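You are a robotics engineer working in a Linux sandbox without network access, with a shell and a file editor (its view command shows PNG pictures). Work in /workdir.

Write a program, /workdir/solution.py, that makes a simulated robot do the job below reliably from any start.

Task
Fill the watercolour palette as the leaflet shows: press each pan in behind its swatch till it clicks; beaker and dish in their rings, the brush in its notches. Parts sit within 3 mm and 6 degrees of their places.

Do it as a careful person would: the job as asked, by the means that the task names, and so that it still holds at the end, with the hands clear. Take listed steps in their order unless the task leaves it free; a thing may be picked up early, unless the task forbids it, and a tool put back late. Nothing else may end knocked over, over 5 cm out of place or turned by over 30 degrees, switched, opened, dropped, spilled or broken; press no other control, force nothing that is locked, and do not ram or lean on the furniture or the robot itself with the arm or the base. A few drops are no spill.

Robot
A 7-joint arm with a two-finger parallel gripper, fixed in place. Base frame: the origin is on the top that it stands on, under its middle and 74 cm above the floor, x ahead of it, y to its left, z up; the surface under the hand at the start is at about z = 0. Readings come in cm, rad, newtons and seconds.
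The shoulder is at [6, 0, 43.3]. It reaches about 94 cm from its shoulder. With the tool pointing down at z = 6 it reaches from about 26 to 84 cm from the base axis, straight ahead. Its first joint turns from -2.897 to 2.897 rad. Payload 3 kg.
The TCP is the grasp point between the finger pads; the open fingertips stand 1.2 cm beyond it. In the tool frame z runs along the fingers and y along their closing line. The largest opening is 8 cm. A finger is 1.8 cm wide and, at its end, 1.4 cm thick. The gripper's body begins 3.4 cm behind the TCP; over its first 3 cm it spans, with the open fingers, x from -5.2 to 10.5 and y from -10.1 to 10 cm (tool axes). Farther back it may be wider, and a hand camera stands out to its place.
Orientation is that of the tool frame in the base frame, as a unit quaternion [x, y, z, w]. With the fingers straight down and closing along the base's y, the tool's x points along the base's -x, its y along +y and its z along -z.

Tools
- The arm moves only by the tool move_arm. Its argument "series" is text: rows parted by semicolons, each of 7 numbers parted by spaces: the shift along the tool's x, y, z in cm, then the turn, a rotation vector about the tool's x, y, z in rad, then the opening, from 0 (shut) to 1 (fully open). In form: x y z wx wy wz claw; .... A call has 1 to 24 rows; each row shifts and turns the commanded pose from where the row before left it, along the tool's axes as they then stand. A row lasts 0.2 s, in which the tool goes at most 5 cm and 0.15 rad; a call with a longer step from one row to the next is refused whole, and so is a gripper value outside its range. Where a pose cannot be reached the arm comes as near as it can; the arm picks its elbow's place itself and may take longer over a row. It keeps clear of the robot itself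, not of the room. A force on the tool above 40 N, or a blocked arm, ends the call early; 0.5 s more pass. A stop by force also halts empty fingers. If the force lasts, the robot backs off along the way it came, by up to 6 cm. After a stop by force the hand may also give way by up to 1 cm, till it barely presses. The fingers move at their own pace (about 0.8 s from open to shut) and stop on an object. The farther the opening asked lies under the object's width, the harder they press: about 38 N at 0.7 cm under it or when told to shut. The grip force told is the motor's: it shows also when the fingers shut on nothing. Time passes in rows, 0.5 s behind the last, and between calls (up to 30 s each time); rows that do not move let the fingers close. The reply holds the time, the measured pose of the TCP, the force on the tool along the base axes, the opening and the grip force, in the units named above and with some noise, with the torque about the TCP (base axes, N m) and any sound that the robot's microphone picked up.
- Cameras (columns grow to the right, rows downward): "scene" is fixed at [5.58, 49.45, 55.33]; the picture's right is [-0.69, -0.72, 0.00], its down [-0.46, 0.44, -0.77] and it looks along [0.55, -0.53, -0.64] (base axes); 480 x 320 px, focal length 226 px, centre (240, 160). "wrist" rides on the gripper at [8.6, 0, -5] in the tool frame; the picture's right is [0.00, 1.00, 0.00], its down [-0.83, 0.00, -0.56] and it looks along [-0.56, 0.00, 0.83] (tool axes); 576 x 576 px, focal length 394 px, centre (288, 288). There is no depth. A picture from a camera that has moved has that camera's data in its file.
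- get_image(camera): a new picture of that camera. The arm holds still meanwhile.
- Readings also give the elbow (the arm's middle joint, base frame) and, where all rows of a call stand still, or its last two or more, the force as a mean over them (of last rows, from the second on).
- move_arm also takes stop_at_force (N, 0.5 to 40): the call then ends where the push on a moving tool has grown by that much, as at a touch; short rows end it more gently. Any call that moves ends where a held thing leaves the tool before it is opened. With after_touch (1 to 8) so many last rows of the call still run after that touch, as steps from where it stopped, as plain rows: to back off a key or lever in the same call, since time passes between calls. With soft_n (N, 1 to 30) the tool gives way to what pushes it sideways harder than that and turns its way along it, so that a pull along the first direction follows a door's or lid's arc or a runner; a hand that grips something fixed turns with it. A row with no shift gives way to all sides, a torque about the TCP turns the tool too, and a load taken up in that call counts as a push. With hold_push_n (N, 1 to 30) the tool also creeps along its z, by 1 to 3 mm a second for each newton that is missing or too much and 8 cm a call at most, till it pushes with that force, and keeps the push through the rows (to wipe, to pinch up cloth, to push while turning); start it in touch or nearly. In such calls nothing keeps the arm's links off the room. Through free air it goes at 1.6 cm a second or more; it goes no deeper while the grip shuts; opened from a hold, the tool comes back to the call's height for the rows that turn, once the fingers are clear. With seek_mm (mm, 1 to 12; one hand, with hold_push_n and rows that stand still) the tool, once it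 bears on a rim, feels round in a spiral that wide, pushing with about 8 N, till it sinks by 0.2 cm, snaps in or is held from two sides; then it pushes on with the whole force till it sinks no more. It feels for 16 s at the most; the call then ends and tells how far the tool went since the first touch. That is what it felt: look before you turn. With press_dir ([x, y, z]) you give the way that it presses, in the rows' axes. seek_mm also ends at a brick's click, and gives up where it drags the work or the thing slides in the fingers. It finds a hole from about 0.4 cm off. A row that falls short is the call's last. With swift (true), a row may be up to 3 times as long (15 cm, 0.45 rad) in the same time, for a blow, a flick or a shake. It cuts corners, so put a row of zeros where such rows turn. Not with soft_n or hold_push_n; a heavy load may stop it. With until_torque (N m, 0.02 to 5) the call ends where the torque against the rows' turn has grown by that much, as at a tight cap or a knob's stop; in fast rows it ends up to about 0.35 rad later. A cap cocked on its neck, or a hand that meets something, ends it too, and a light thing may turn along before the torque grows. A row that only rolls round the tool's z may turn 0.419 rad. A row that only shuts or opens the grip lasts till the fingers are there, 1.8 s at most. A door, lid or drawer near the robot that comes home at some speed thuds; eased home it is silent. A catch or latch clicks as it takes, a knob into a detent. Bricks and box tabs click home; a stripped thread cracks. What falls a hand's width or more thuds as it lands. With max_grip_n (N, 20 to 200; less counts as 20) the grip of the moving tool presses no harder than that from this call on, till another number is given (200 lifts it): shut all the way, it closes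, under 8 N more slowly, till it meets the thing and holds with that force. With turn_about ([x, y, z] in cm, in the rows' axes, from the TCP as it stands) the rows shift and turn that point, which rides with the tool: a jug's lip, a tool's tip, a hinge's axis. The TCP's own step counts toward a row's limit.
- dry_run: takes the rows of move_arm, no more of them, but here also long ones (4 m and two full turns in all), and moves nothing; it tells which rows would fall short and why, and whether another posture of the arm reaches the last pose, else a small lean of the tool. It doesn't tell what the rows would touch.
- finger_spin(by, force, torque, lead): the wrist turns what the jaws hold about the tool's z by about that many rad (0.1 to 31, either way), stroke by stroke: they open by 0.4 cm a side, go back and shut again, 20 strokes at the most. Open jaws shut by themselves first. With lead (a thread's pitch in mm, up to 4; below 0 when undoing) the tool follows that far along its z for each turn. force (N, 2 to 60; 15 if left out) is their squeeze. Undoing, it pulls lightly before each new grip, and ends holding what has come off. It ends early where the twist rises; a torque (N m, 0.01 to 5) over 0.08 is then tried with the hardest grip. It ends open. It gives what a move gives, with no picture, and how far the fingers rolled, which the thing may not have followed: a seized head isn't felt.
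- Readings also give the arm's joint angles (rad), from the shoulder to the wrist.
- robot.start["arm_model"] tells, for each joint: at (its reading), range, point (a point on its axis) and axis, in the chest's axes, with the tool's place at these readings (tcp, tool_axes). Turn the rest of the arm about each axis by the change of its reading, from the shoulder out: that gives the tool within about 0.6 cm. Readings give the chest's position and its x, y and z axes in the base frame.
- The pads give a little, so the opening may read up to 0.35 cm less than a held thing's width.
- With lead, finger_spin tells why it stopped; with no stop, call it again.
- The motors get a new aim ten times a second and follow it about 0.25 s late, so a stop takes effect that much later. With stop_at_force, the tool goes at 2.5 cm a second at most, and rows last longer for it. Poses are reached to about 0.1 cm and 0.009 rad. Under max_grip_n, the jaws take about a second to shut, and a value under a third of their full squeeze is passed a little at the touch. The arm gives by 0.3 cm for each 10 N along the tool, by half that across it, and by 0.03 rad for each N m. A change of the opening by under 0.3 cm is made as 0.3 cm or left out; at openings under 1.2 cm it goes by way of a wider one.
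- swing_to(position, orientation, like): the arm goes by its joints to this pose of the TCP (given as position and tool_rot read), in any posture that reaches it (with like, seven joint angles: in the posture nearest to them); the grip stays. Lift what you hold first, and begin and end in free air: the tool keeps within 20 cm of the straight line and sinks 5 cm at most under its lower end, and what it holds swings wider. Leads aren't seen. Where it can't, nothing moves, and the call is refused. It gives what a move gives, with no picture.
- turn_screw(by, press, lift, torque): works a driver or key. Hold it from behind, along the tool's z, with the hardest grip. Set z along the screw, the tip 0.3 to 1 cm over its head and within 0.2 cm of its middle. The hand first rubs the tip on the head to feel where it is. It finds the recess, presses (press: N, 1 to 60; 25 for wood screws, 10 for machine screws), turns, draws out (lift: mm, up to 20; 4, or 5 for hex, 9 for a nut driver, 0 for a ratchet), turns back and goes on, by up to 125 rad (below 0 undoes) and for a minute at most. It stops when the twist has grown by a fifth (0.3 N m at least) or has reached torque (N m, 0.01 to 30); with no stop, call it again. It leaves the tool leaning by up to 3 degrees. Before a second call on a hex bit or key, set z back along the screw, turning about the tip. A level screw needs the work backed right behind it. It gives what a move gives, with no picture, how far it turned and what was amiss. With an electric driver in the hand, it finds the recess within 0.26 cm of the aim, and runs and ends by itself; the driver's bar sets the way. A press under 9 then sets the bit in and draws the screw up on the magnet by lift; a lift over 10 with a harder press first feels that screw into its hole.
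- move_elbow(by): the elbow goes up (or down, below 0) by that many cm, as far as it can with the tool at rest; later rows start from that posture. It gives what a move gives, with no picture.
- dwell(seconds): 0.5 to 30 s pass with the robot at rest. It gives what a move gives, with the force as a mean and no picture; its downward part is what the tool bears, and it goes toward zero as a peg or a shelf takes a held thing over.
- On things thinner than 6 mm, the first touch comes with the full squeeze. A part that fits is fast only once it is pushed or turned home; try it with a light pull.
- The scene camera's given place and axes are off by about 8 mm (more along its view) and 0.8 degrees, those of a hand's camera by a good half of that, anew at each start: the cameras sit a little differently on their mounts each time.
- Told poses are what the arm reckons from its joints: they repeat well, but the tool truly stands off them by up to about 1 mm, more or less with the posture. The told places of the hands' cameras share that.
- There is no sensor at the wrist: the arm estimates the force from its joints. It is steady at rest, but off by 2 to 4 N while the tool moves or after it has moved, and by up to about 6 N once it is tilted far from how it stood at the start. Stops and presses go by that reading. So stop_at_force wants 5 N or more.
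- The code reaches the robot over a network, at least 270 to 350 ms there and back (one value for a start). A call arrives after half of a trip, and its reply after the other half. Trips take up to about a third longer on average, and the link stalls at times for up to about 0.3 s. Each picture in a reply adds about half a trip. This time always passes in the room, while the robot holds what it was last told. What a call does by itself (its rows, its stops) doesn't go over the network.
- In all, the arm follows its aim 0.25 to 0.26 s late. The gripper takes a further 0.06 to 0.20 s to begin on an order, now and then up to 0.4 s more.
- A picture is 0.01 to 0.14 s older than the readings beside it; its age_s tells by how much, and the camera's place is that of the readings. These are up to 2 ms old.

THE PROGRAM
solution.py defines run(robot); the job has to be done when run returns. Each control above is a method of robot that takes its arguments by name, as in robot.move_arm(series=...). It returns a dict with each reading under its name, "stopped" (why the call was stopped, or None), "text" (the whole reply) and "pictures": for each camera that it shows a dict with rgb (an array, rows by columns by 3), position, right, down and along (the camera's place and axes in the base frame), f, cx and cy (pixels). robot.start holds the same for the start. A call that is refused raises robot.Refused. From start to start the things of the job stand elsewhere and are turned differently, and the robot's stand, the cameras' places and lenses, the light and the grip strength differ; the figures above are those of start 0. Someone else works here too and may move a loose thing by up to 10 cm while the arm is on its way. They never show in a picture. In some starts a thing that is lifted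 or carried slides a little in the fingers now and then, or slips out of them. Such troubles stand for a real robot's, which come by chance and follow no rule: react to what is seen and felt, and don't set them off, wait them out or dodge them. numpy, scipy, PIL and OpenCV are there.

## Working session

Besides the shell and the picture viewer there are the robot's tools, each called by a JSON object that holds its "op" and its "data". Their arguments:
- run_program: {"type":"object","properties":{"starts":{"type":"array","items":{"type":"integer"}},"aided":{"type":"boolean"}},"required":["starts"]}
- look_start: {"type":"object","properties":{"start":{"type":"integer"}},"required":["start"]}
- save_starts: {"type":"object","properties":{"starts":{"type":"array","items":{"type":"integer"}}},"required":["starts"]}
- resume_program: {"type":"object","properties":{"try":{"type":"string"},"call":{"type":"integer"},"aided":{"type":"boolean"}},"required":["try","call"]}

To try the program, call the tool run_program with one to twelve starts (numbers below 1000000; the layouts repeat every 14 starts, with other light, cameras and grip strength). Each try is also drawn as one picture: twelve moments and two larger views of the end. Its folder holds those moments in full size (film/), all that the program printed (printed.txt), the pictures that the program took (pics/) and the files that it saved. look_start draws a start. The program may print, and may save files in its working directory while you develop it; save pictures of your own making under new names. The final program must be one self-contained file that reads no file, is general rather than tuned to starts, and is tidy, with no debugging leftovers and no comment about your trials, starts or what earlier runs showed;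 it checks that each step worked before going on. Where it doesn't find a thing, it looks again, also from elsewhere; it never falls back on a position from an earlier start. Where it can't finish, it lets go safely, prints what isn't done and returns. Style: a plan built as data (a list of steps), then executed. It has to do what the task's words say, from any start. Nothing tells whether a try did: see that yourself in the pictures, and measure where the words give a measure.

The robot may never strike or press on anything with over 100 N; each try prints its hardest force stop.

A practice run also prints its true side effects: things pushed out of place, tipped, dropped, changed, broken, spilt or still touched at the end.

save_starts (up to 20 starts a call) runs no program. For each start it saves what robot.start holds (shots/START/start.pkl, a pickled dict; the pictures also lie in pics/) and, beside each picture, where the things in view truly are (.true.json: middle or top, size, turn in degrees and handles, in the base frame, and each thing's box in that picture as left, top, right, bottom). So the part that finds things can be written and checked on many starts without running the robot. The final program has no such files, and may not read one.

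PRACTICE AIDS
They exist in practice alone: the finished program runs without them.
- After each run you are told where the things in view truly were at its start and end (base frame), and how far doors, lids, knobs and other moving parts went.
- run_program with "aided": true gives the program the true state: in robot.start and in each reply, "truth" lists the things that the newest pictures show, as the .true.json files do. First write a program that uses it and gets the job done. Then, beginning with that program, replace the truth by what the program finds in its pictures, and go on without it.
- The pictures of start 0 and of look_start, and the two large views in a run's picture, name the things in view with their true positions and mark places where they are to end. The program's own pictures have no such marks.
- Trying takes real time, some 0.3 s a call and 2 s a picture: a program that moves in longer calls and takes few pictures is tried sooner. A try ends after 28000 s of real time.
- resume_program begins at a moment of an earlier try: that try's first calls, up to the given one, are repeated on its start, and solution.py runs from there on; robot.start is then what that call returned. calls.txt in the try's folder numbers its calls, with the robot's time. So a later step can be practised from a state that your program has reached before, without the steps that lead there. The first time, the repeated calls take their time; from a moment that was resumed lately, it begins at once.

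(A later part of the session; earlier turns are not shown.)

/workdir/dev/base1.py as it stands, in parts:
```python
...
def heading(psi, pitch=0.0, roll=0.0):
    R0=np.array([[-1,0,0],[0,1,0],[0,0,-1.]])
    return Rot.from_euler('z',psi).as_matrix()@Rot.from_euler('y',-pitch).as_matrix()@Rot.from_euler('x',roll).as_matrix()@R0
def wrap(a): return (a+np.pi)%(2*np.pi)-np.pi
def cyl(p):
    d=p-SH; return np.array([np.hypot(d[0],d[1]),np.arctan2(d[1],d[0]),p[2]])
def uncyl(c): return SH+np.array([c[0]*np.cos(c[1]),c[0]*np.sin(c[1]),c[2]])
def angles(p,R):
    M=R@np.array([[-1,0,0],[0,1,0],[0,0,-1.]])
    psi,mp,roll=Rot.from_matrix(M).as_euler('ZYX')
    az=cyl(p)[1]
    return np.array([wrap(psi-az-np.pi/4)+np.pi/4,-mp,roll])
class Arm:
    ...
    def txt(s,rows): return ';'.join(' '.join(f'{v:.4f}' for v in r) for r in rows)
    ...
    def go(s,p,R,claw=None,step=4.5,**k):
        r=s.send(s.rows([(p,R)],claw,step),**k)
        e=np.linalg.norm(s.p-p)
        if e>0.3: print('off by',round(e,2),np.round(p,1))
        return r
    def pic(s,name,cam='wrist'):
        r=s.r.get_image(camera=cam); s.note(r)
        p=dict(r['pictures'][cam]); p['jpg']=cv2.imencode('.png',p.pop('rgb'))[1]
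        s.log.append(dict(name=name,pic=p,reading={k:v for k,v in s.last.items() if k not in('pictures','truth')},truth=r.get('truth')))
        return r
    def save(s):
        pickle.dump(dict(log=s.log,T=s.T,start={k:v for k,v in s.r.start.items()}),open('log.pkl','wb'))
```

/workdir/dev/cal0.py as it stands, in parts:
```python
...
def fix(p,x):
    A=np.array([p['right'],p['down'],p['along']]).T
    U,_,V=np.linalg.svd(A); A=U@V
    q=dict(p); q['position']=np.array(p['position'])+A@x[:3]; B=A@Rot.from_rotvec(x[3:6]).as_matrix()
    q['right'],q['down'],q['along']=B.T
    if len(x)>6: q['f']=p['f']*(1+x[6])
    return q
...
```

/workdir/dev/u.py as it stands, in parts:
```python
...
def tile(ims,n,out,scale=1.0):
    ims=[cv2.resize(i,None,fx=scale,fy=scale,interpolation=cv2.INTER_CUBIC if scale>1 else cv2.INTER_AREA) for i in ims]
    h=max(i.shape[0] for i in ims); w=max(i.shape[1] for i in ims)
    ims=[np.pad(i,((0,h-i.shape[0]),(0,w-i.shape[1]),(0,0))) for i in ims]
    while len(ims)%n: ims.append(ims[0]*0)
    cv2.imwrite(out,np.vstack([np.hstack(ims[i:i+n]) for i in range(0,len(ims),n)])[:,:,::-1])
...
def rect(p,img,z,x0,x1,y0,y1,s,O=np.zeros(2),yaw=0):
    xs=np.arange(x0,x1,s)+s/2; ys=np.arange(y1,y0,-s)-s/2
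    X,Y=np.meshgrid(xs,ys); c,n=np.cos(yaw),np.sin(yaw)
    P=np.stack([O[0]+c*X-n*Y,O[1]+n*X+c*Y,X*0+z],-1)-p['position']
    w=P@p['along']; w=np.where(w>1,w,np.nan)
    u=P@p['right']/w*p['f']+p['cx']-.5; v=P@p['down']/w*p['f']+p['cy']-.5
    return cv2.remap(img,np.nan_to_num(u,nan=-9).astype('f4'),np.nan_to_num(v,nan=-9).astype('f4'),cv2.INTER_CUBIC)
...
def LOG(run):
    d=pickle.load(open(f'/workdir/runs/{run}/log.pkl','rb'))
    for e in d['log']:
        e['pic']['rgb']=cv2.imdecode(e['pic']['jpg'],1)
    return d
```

View /workdir/tmp/a.png

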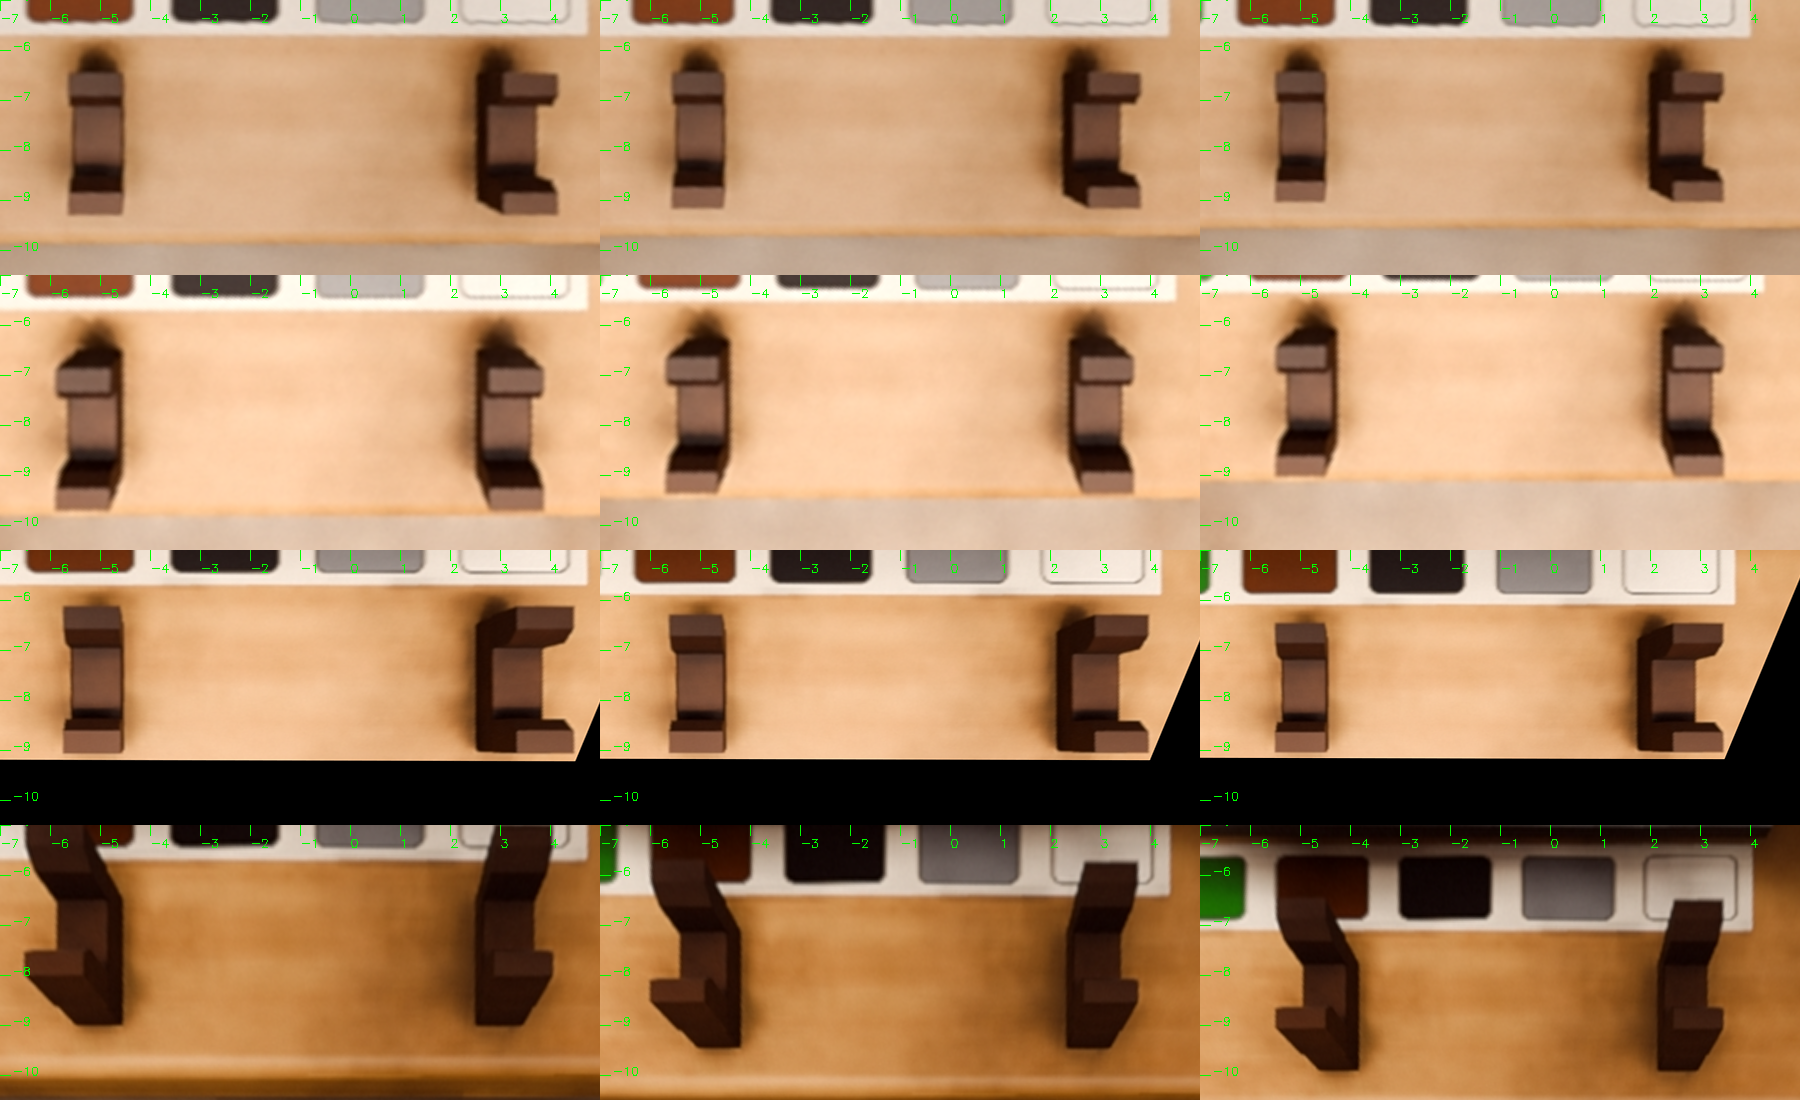

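```bash
cd /workdir; cat > dev/kin1.py <<'E'
class Kin:
    def __init__(s,start):
        m=start['arm_model']; o=np.array(start['chest position']); A=np.array(start['chest axes']).T
        s.q0=np.array(m['at']); s.lim=np.array(m['range'])
        s.pt=np.array(m['point'])@A.T+o; s.ax=np.array(m['axis'])@A.T; s.ax/=np.linalg.norm(s.ax,axis=1)[:,None]
        s.tcp=A@m['tcp']+o; s.R0=A@np.array(m['tool_axes']).T
    def links(s,q):
        q=np.atleast_2d(q); n=len(q); R=np.tile(np.eye(3),(n,1,1)); t=np.zeros((n,3)); Rs=[];ts=[]
        for j in range(7):
            E=Rot.from_rotvec((q[:,j]-s.q0[j])[:,None]*s.ax[j]).as_matrix()
            t=t+np.einsum('nij,nj->ni',R,s.pt[j]-E@s.pt[j]); R=R@E; Rs.append(R); ts.append(t)
        return np.stack(Rs,1),np.stack(ts,1)
    def fk(s,q):
        R,t=s.links(q); return R[:,6]@s.tcp+t[:,6],R[:,6]@s.R0
    def ik(s,p,R,seed,it=60):
        p=np.atleast_2d(p); R=np.reshape(R,(-1,3,3)); q=np.array(np.broadcast_to(seed,(len(p),7))); ref=q.copy()
        for i in range(it):
            Rs,ts=s.links(q); P=Rs[:,6]@s.tcp+ts[:,6]; Q=Rs[:,6]@s.R0
            ax=np.einsum('njab,jb->nja',Rs,s.ax); pt=np.einsum('njab,jb->nja',Rs,s.pt)+ts
            J=np.concatenate([np.cross(ax,P[:,None]-pt)/30,ax],2).transpose(0,2,1)
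            e=np.c_[(p-P)/30,Rot.from_matrix(R@Q.transpose(0,2,1)).as_rotvec()]
            Ji=J.transpose(0,2,1)@np.linalg.inv(J@J.transpose(0,2,1)+1e-4*np.eye(6))
            z=np.zeros_like(q); 
            if i<it-10: z[:,2]=-0.5*(q[:,2]-ref[:,2])
            dq=(Ji@(e-(J@z[...,None])[...,0])[...,None])[...,0]+z
            dq*=np.minimum(1,0.3/(abs(dq).max(1)+1e-9))[:,None]
            q=np.clip(q+dq,s.lim[:,0]+.03,s.lim[:,1]-.03)
        P,Q=s.fk(q)
        return q,np.linalg.norm(P-p,axis=1)+30*Rot.from_matrix(R@Q.transpose(0,2,1)).magnitude()
    def solve(s,p,R):
        c=cyl(np.array(p)); a=angles(np.array(p),R)
        q,e=s.ik(p,R,[c[1],0.3,0,2.3,0,0.6,-a[0]]); return q[0],e[0]
def swing(a,K,p,R):
    q,e=K.solve(p,R); t=a.last['t']
    if e>0.2: print('ik fail',e,np.round(p,1))
    try:
        a.last=a.r.swing_to(position=[float(v) for v in p],orientation=[float(v) for v in Rot.from_matrix(R).as_quat()],like=[float(v) for v in q])
    except a.r.Refused as x:
        print('refused',x); return False
    if a.verbose or a.last['stopped']: print('swing',round(a.last['t']-t,1),'s',(a.p-p).round(2),Rot.from_matrix(R.T@a.R).as_rotvec().round(3),(np.array(a.last['joint angles'])-q).round(3),a.last['stopped'])
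    return True
E
cat dev/base1.py dev/kin1.py > solution.py; cat >> solution.py <<'E'
def run(robot):
    np.set_printoptions(suppress=True)
    a=Arm(robot); K=Kin(robot.start); a.verbose=True
    print(K.fk(robot.start['joint angles']))
    def look(t,psi,pitch,dist):
        R=heading(psi,pitch); along=R@np.array([-0.5615,0,0.8275])
        return swing(a,K,np.array(t)-along*dist-R@np.array([8.6,0,-5]),R)
    def dry(p,R):
        r=robot.dry_run(series=a.txt([np.r_[a.R.T@(p-a.p),Rot.from_matrix(a.R.T@R).as_rotvec(),a.claw]])); print('dry',p,{k:v for k,v in r.items() if k not in('pictures','truth')})
    for az in (-1.3,0,1.3,0.2):
        swing(a,K,uncyl([42,az,42]),heading(az,-0.2)); a.pic('sweep')
    print(a.T.get('leaflet'))
    swing(a,K,np.array([30,15,25.]),heading(0.6))
    dry(np.array([15.4,17.9,1.5]),heading(0.6))
    dry(np.array([15.4,17.9,8]),heading(0.))
    dry(np.array([10,17.9,8]),heading(0.))
    dry(np.array([20,10,2]),heading(0.))
    dry(np.array([22,0,2]),heading(0.))
    dry(np.array([90,0,2]),heading(0.))
    dry(np.array([50,0,-5]),heading(0.))
    # hand near the scene camera
    sc=robot.start['pictures']['scene']; t=sc['position']+sc['along']*33+np.array([0,0,-7]); print(t)
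    psi=np.arctan2(sc['along'][1],sc['along'][0])
    for d in (np.pi/2,np.pi,1.5*np.pi-.2,0.3):
        if swing(a,K,t,heading(psi+d)): a.pic('hand','scene')
    swing(a,K,np.array([45,10,25.]),heading(0.2))
    look([63.8,-10.5,4],np.radians(-40),0.35,16); a.pic('leaf')
    look([63.8,-10.5,4],np.radians(-40),0.35,13); a.pic('leaf')
    swing(a,K,np.array([60,20,20.]),heading(0.2))
    look([76.5,25.5,2],np.radians(-50),-.3,17); a.pic('brush')
    look([76.5,25.5,2],np.radians(-50),0.1,17); a.pic('brush')
    look([76.5,25.5,2],np.radians(40),0,18); a.pic('brush')
    a.save()
E
```

```text
(no output)
```

{"op": "run_program", "data": {"starts": [0], "aided": true}}

```text
start 0: the program ran to its end; ended at 55 s after 36 calls; force stops 0; side effects: none; picture: runs/005_start0/film.png
truly, at the start (base frame, cm): water beaker middle [46.3, -27.5, 2.6], turned -5.0 degrees; porcelain dish middle [46.8, -13.0, 1.0], turned -144.0 degrees; mop brush middle [76.5, 25.5, 1.9], turned -140.0 degrees; yellow paint pan middle [42.8, -6.3, 0.7], turned -108.0 degrees; orange paint pan middle [54.6, 34.0, 0.7], turned -111.0 degrees; red paint pan middle [28.9, -11.6, 0.7], turned -131.0 degrees; pink paint pan middle [66.6, 26.3, 0.7], turned -76.0 degrees; purple paint pan middle [27.3, 6.2, 0.7], turned -135.0 degrees; blue paint pan middle [48.0, 26.4, 0.7], turned -146.0 degrees; teal paint pan middle [72.3, 34.2, 0.7], turned 139.0 degrees; green paint pan middle [34.9, -5.9, 0.7], turned -154.0 degrees; brown paint pan middle [61.4, 38.1, 0.7], turned -165.0 degrees; black paint pan middle [36.9, -12.5, 0.7], turned 50.0 degrees; grey paint pan middle [28.7, 17.3, 0.7], turned -131.0 degrees; white paint pan middle [61.8, 29.7, 0.7], turned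 -129.0 degrees; palette board middle [53.0, 10.6, 1.8], turned -135.0 degrees
truly, at the end (base frame, cm): water beaker middle [46.3, -27.5, 2.6], turned -5.0 degrees; porcelain dish middle [46.8, -13.0, 1.0], turned -144.0 degrees; mop brush middle [76.5, 25.5, 1.9], turned -140.0 degrees; yellow paint pan middle [42.8, -6.3, 0.7], turned -108.0 degrees; orange paint pan middle [54.6, 34.0, 0.7], turned -111.0 degrees; red paint pan middle [28.9, -11.6, 0.7], turned -131.0 degrees; pink paint pan middle [66.6, 26.3, 0.7], turned -76.0 degrees; purple paint pan middle [27.3, 6.2, 0.7], turned -135.0 degrees; blue paint pan middle [48.0, 26.4, 0.7], turned -146.0 degrees; teal paint pan middle [72.3, 34.2, 0.7], turned 139.0 degrees; green paint pan middle [34.9, -5.9, 0.7], turned -154.0 degrees; brown paint pan middle [61.4, 38.1, 0.7], turned -165.0 degrees; black paint pan middle [36.9, -12.5, 0.7], turned 50.0 degrees; grey paint pan middle [28.7, 17.3, 0.7], turned -131.0 degrees; white paint pan middle [61.8, 29.7, 0.7], turned -129.0 degrees; spare brush rest middle [77.0, 25.9, 1.2], turned -140.0 degrees
ar posture reaches the last pose from here; it does with the tool turned by [0.0, 0.524, 0.0] rad about the base axes)", 'would fall short': "row 1 (row 1: the arm would meet the robot's body; short by 4.1 cm and 0.017 rad; no clear posture reaches the last pose from here; it does with the tool turned by [0.0, 0.524, 0.0] rad about the base axes)"}
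dry [22  0  2] {'stopped': None, 'text': "would fall short: row 1 (row 1: the arm would meet the robot's body; short by 9.3 cm and 0.07 rad; no clear posture reaches the last pose from here; it does with the tool turned by [0.0, 0.524, 0.0] rad about the base axes)", 'would fall short': "row 1 (row 1: the arm would meet the robot's body; short by 9.3 cm and 0.07 rad; no clear posture reaches the last pose from here; it does with the tool turned by [0.0, 0.524, 0.0] rad about the base axes)"}
dry [90  0  2] {'stopped': None, 'text': 'would fall short: row 1 (row 1: the arm is stretched; short by 7.4 cm and 0.035 rad; no clear posture reaches the last pose from here)', 'would fall short': 'row 1 (row 1: the arm is stretched; short by 7.4 cm and 0.035 rad; no clear posture reaches the last pose from here)'}
dry [50  0 -5] {'stopped': None, 'text': 'every row is in reach', 'every row is in reach': ''}
[23.8686 31.9732 27.1374]
swing 5.7 s [-0.03  0.03  0.03] [-0.    -0.004 -0.   ] [-0.026 -0.001  0.03   0.003  0.01  -0.007 -0.005] None
swing 3.7 s [0.02 0.02 0.  ] [ 0.     0.    -0.003] [ 0.033  0.    -0.037 -0.001 -0.017 -0.002  0.009] None
swing 3.4 s [ 0.02  0.01 -0.05] [0.002 0.001 0.001] [ 0.023  0.002 -0.026  0.001 -0.009 -0.003  0.004] None
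swing 7.2 s [-0.01  0.04 -0.04] [ 0.004 -0.001  0.002] [ 0.011  0.004 -0.01  -0.003 -0.005  0.002  0.007] None
swing 3.6 s [ 0.   -0.01  0.  ] [-0.002  0.002  0.002] [ 0.033 -0.    -0.035 -0.001 -0.002  0.002  0.001] None
swing 2.5 s [ 0.03 -0.05  0.  ] [-0.002  0.002  0.003] [ 0.003  0.     0.002  0.006  0.05  -0.003 -0.042] None
swing 1.7 s [-0.02  0.02 -0.05] [-0.002  0.002  0.003] [-0.019 -0.001  0.011 -0.007 -0.053  0.007  0.042] None
swing 3.0 s [0.01 0.04 0.  ] [-0.002 -0.    -0.002] [-0.008  0.     0.009 -0.001 -0.005  0.001  0.   ] None
swing 3.0 s [ 0.03  0.   -0.02] [ 0.     0.004 -0.001] [-0.001  0.004 -0.002 -0.009  0.004  0.006 -0.003] None
swing 2.2 s [-0.01 -0.06  0.05] [-0.001 -0.003  0.005] [ 0.014 -0.003 -0.019  0.007  0.018 -0.008 -0.004] None
swing 3.9 s [-0.01  0.06 -0.05] [ 0.003 -0.001  0.   ] [-0.015  0.002  0.021 -0.    -0.028 -0.003  0.016] None
```

```bash
cd /workdir; cut -c1-330 runs/005_start0/printed.txt | head -18; python3 -c "
import sys; sys.path.insert(0,'dev')
from u import *
d=LOG('005_start0')
tile([e['pic']['rgb'][:260,110:370] for e in d['log'] if e['name']=='hand'],4,'tmp/a.png',1.8)
tile([e['pic']['rgb'][::-1,::-1] for e in d['log'] if e['name'] in('leaf','brush')],3,'tmp/b.png',1)
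"
```

```text
(array([[45.58860761, 12.75106098, 24.71057529]]), array([[[-0.99999972,  0.00075841,  0.00052031],
        [ 0.00075854,  0.99999967,  0.00035361],
        [-0.00052006,  0.0003539 , -0.99999993]]]))
swing 3.4 s [-0.01  0.02  0.02] [ 0.     0.002 -0.003] [ 0.045 -0.002 -0.044 -0.    -0.01   0.     0.005] None
swing 3.6 s [ 0.01  0.04 -0.04] [0. 0. 0.] [-0.016  0.     0.016 -0.     0.003  0.    -0.002] None
swing 3.7 s [-0.03  0.    0.01] [0.003 0.004 0.003] [-0.043  0.     0.044 -0.     0.007  0.002 -0.003] None
swing 3.3 s [-0.   -0.02 -0.04] [-0.003 -0.003 -0.002] [ 0.002 -0.002 -0.003  0.003  0.002 -0.003 -0.003] None
None
ik fail 7.503108558278507 [30. 15. 25.]
refused it found no way there; nothing moved
dry [15.4 17.9  1.5] {'stopped': None, 'text': "would fall short: row 1 (row 1: the arm would meet the robot's body; short by 6.7 cm and 0.052 rad; no clear posture reaches the last pose from here)", 'would fall short': "row 1 (row 1: the arm would meet the robot's body; short by 6.7 cm and 0.052 rad; no clear posture reaches th
dry [15.4 17.9  8. ] {'stopped': None, 'text': "would fall short: row 1 (row 1: the arm would meet the robot's body; short by 19.6 cm and 0.105 rad; no clear posture reaches the last pose from here)", 'would fall short': "row 1 (row 1: the arm would meet the robot's body; short by 19.6 cm and 0.105 rad; no clear posture reaches 
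dry [10.  17.9  8. ] {'stopped': None, 'text': "would fall short: row 1 (row 1: the arm would meet the robot's body; short by 25.3 cm and 0.14 rad; no clear posture reaches the last pose from here)", 'would fall short': "row 1 (row 1: the arm would meet the robot's body; short by 25.3 cm and 0.14 rad; no clear posture reaches th
dry [20 10  2] {'stopped': None, 'text': "would fall short: row 1 (row 1: the arm would meet the robot's body; short by 4.1 cm and 0.017 rad; no clear posture reaches the last pose from here; it does with the tool turned by [0.0, 0.524, 0.0] rad about the base axes)", 'would fall short': "row 1 (row 1: the arm would meet the rob
dry [22  0  2] {'stopped': None, 'text': "would fall short: row 1 (row 1: the arm would meet the robot's body; short by 9.3 cm and 0.07 rad; no clear posture reaches the last pose from here; it does with the tool turned by [0.0, 0.524, 0.0] rad about the base axes)", 'would fall short': "row 1 (row 1: the arm would meet the robo
dry [90  0  2] {'stopped': None, 'text': 'would fall short: row 1 (row 1: the arm is stretched; short by 7.4 cm and 0.035 rad; no clear posture reaches the last pose from here)', 'would fall short': 'row 1 (row 1: the arm is stretched; short by 7.4 cm and 0.035 rad; no clear posture reaches the last pose from here)'}
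dry [50  0 -5] {'stopped': None, 'text': 'every row is in reach', 'every row is in reach': ''}
[23.8686 31.9732 27.1374]
```

View /workdir/tmp/a.png

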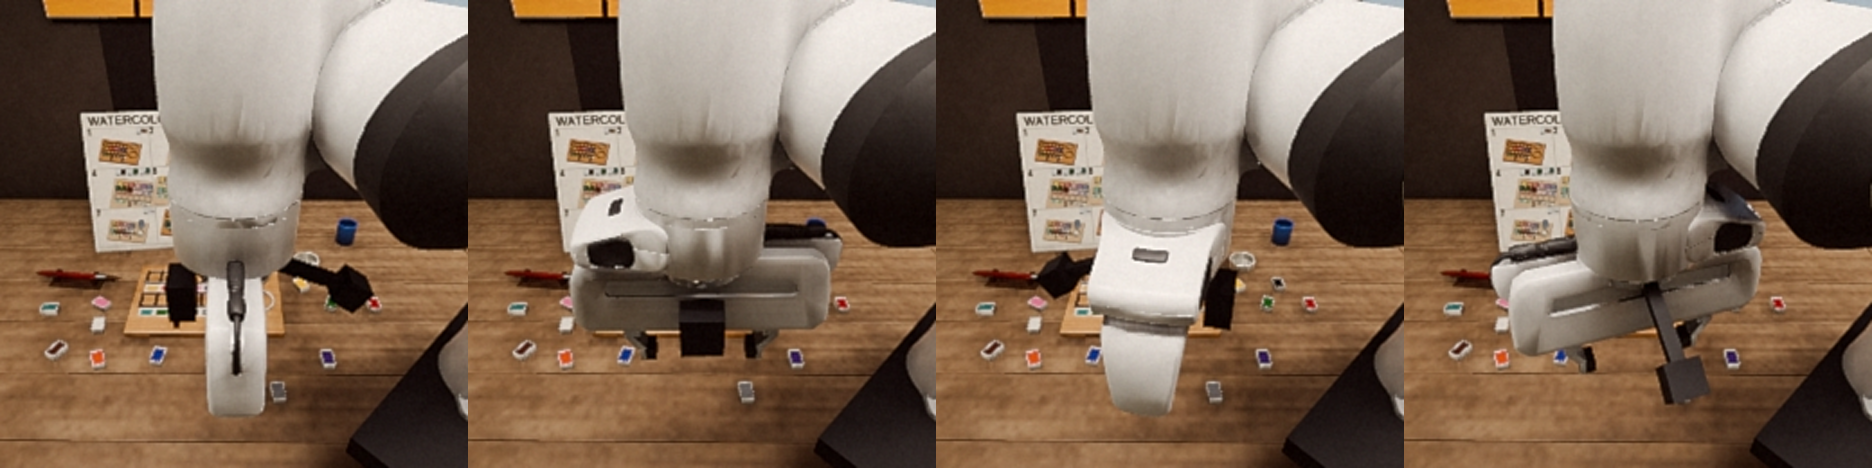

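View /workdir/tmp/b.png

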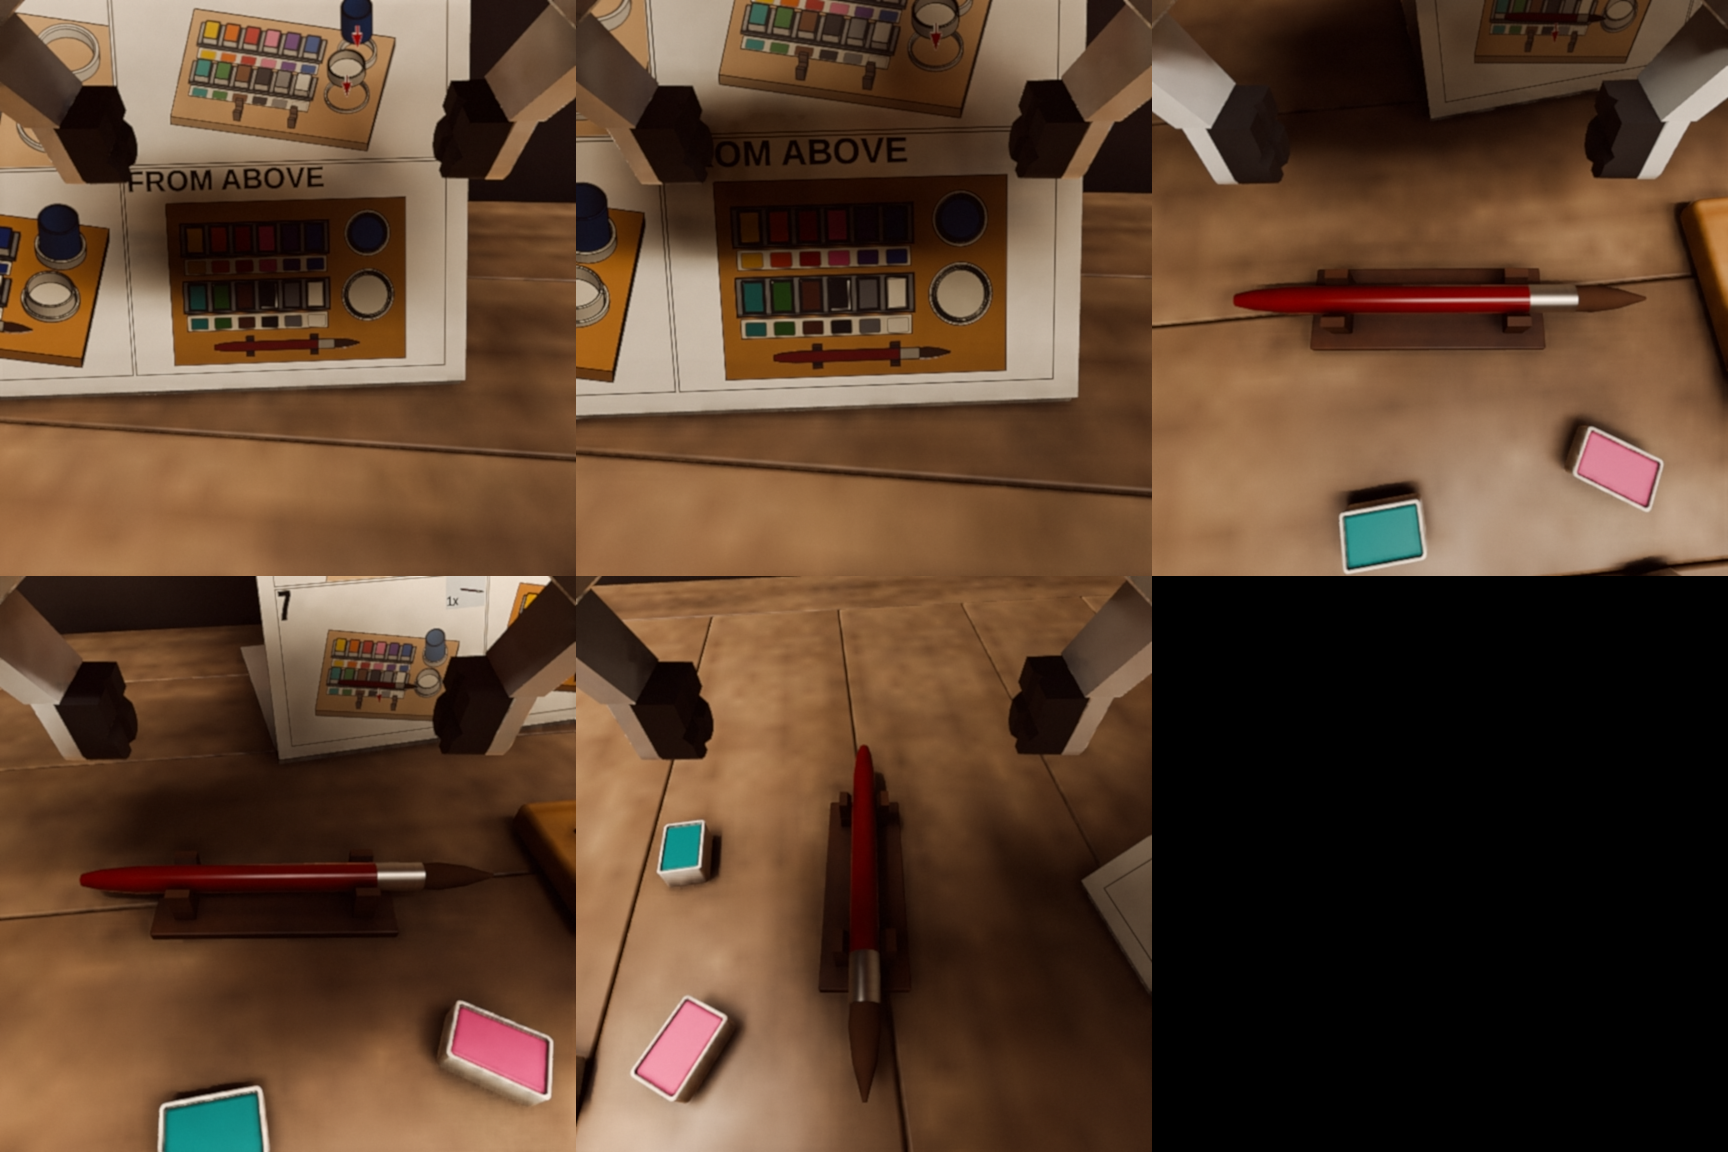

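```bash
cd /workdir; cat > tmp/r.py <<'E'
import sys; sys.path.insert(0,'dev')
from cal0 import *
d=LOG('005_start0')
im=[e['pic']['rgb'][::-1,::-1].copy() for e in d['log'] if e['name']=='leaf'][1]
g=(255*(im/255.)**.6).astype('u1')
# corners by line fits
C=np.array([[713-576,181],[1006-576,174],[1006-576,369],[726-576,380]],float)
ch=(g[...,2].astype('f4'))
lines=[]
for i in range(4):
    a,b=C[i],C[(i+1)%4]; t=(b-a)/np.linalg.norm(b-a); n=np.array([t[1],-t[0]]); pts=[]
    for s in np.linspace(.1,.9,30):
        u=np.arange(-4,4,.1); P=a+(b-a)*s+u[:,None]*n
        v=map_coordinates(ch,[P[:,1],P[:,0]],order=1); k=np.gradient(gaussian_filter1d(v,5)).argmax(); pts.append(P[k])
    l=cv2.fitLine(np.array(pts,'f4'),cv2.DIST_HUBER,0,.01,.01).ravel(); lines.append(np.cross([l[2],l[3],1],[l[2]+l[0],l[3]+l[1],1]))
C=np.array([np.cross(lines[i-1],lines[i]) for i in range(4)]); C=C[:,:2]/C[:,2:]; print(C)
H=cv2.getPerspectiveTransform(C.astype('f4'),np.array([[25,25],[1475,25],[1475,1025],[25,1025]],'f4'))
w=cv2.warpPerspective(g,H,(1500,1050),flags=cv2.INTER_CUBIC)
for k in range(-14,15): cv2.line(w,(750+k*50,1010),(750+k*50,1030),(0,255,0),1); cv2.putText(w,str(k),(750+k*50,1045),0,0.5,(0,255,0),1)
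x=np.array([-0.1006,0.3057,-0.3686,-0.0081,0.0063,0.0153])
bs=[fix(e['pic'],x) for e in d['log'] if e['name']=='brush']
r=[rect(p,(255*(p['rgb']/255.)**.6).astype('u1'),1.9,-15,15,-2.5,2.5,.02,np.array([76.5,25.5]),np.radians(-140)) for p in bs]
for q in r:
  for k in range(-14,15): cv2.line(q,(750+k*50,220),(750+k*50,235),(0,255,0),1); cv2.putText(q,str(k),(750+k*50,245),0,0.5,(0,255,0),1)
tile([np.vstack([w[400:]]+r)],1,'tmp/a.png')
E
python3 tmp/r.py
```

```text
[[136.51090746 181.29390759]
 [430.86240209 173.66486894]
 [429.54284047 370.2045753 ]
 [149.36551306 379.89801954]]
```

View /workdir/tmp/a.png

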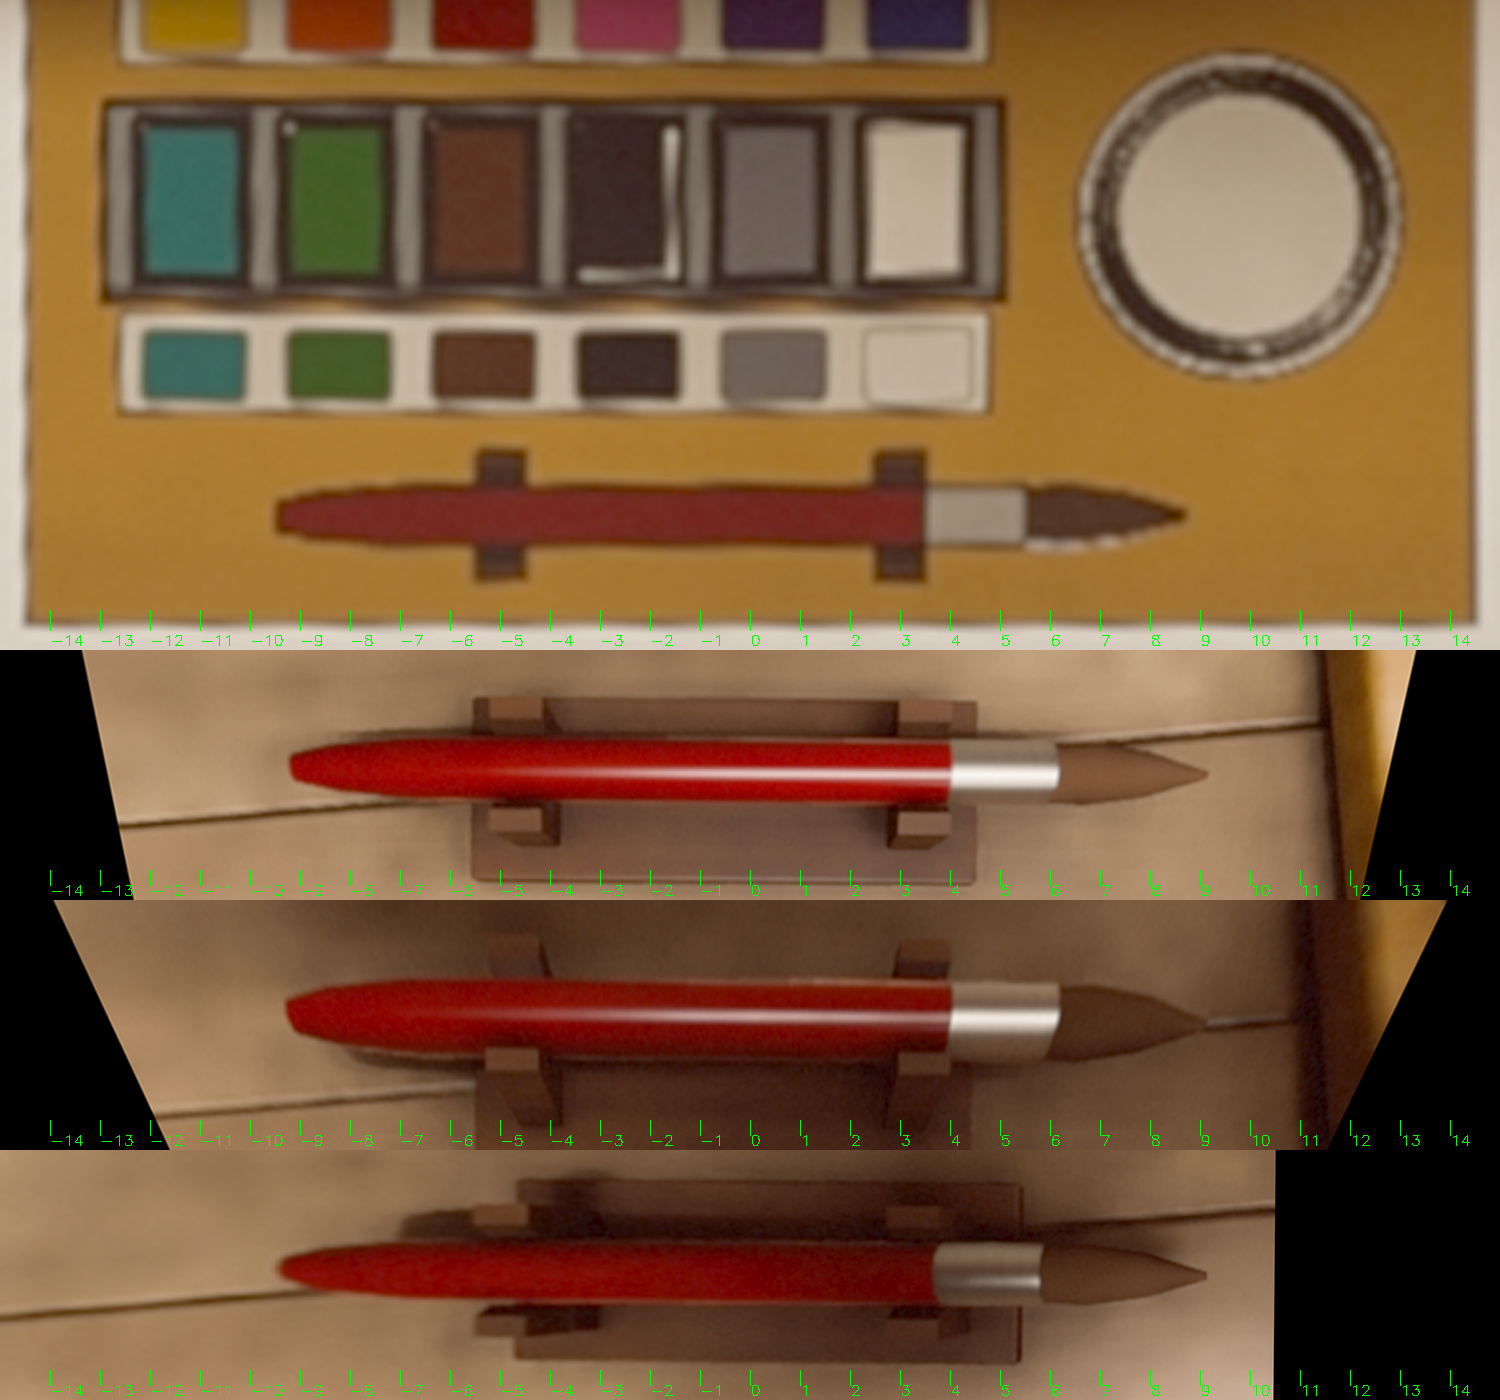

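```bash
cd /workdir; cat dev/base1.py dev/kin1.py > solution.py; cat >> solution.py <<'E'
def run(robot):
    np.set_printoptions(suppress=True)
    a=Arm(robot); K=Kin(robot.start)
    c=cyl(a.p); az0=c[1]
    a.go(uncyl([c[0],c[1],38]),a.R)
    for d in (0,0.9,-0.9):
        swing(a,K,uncyl([44,az0,42]),heading(az0+d,-0.25)); a.pic('seek')
    b=a.T['palette board']; c=np.array(b['centre']); c[2]=0; yaw=np.radians(b['yaw'])
    ex=np.array([np.cos(yaw),np.sin(yaw),0]); ey=np.array([-np.sin(yaw),np.cos(yaw),0]); ez=np.array([0,0,1.])
    B=lambda x,y,z: c+x*ex+y*ey+z*ez
    az=cyl(c)[1]
    A=[wrap(cyl(B(x,y,0))[1]-az) for x in(-30,30) for y in(-14,12)]
    for d in np.linspace(max(min(A),-1.1),min(max(A),1.1),4):
        swing(a,K,uncyl([47,az+d,40]),heading(az+d,-0.42)); a.pic('sweep')
    def look(t,psi,pitch,dist):
        R=heading(psi,pitch); along=R@np.array([-0.5615,0,0.8275])
        return swing(a,K,t-along*dist-R@np.array([8.6,0,-5]),R)
    t=B(-3.5,-1,1.8)
    look(t,az,-0.3,38); a.pic('cal')
    look(t,az-1.2,-0.3,23); a.pic('cal')
    look(t,az,-0.1,20); a.pic('cal')
    look(t,az+1.5,-0.3,23); a.pic('cal')
    for x in (-25,25):
        t=B(x,-4,1); cc=cyl(t); cc[0]=np.clip(cc[0],32,72); t=uncyl(cc)
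        swing(a,K,uncyl([50,cc[1],36]),heading(cc[1],-0.2))
        look(t,cc[1],-0.35 if cc[0]<50 else -0.1,36); a.pic('mid')
    a.save()
E
```

```text
(no output)
```

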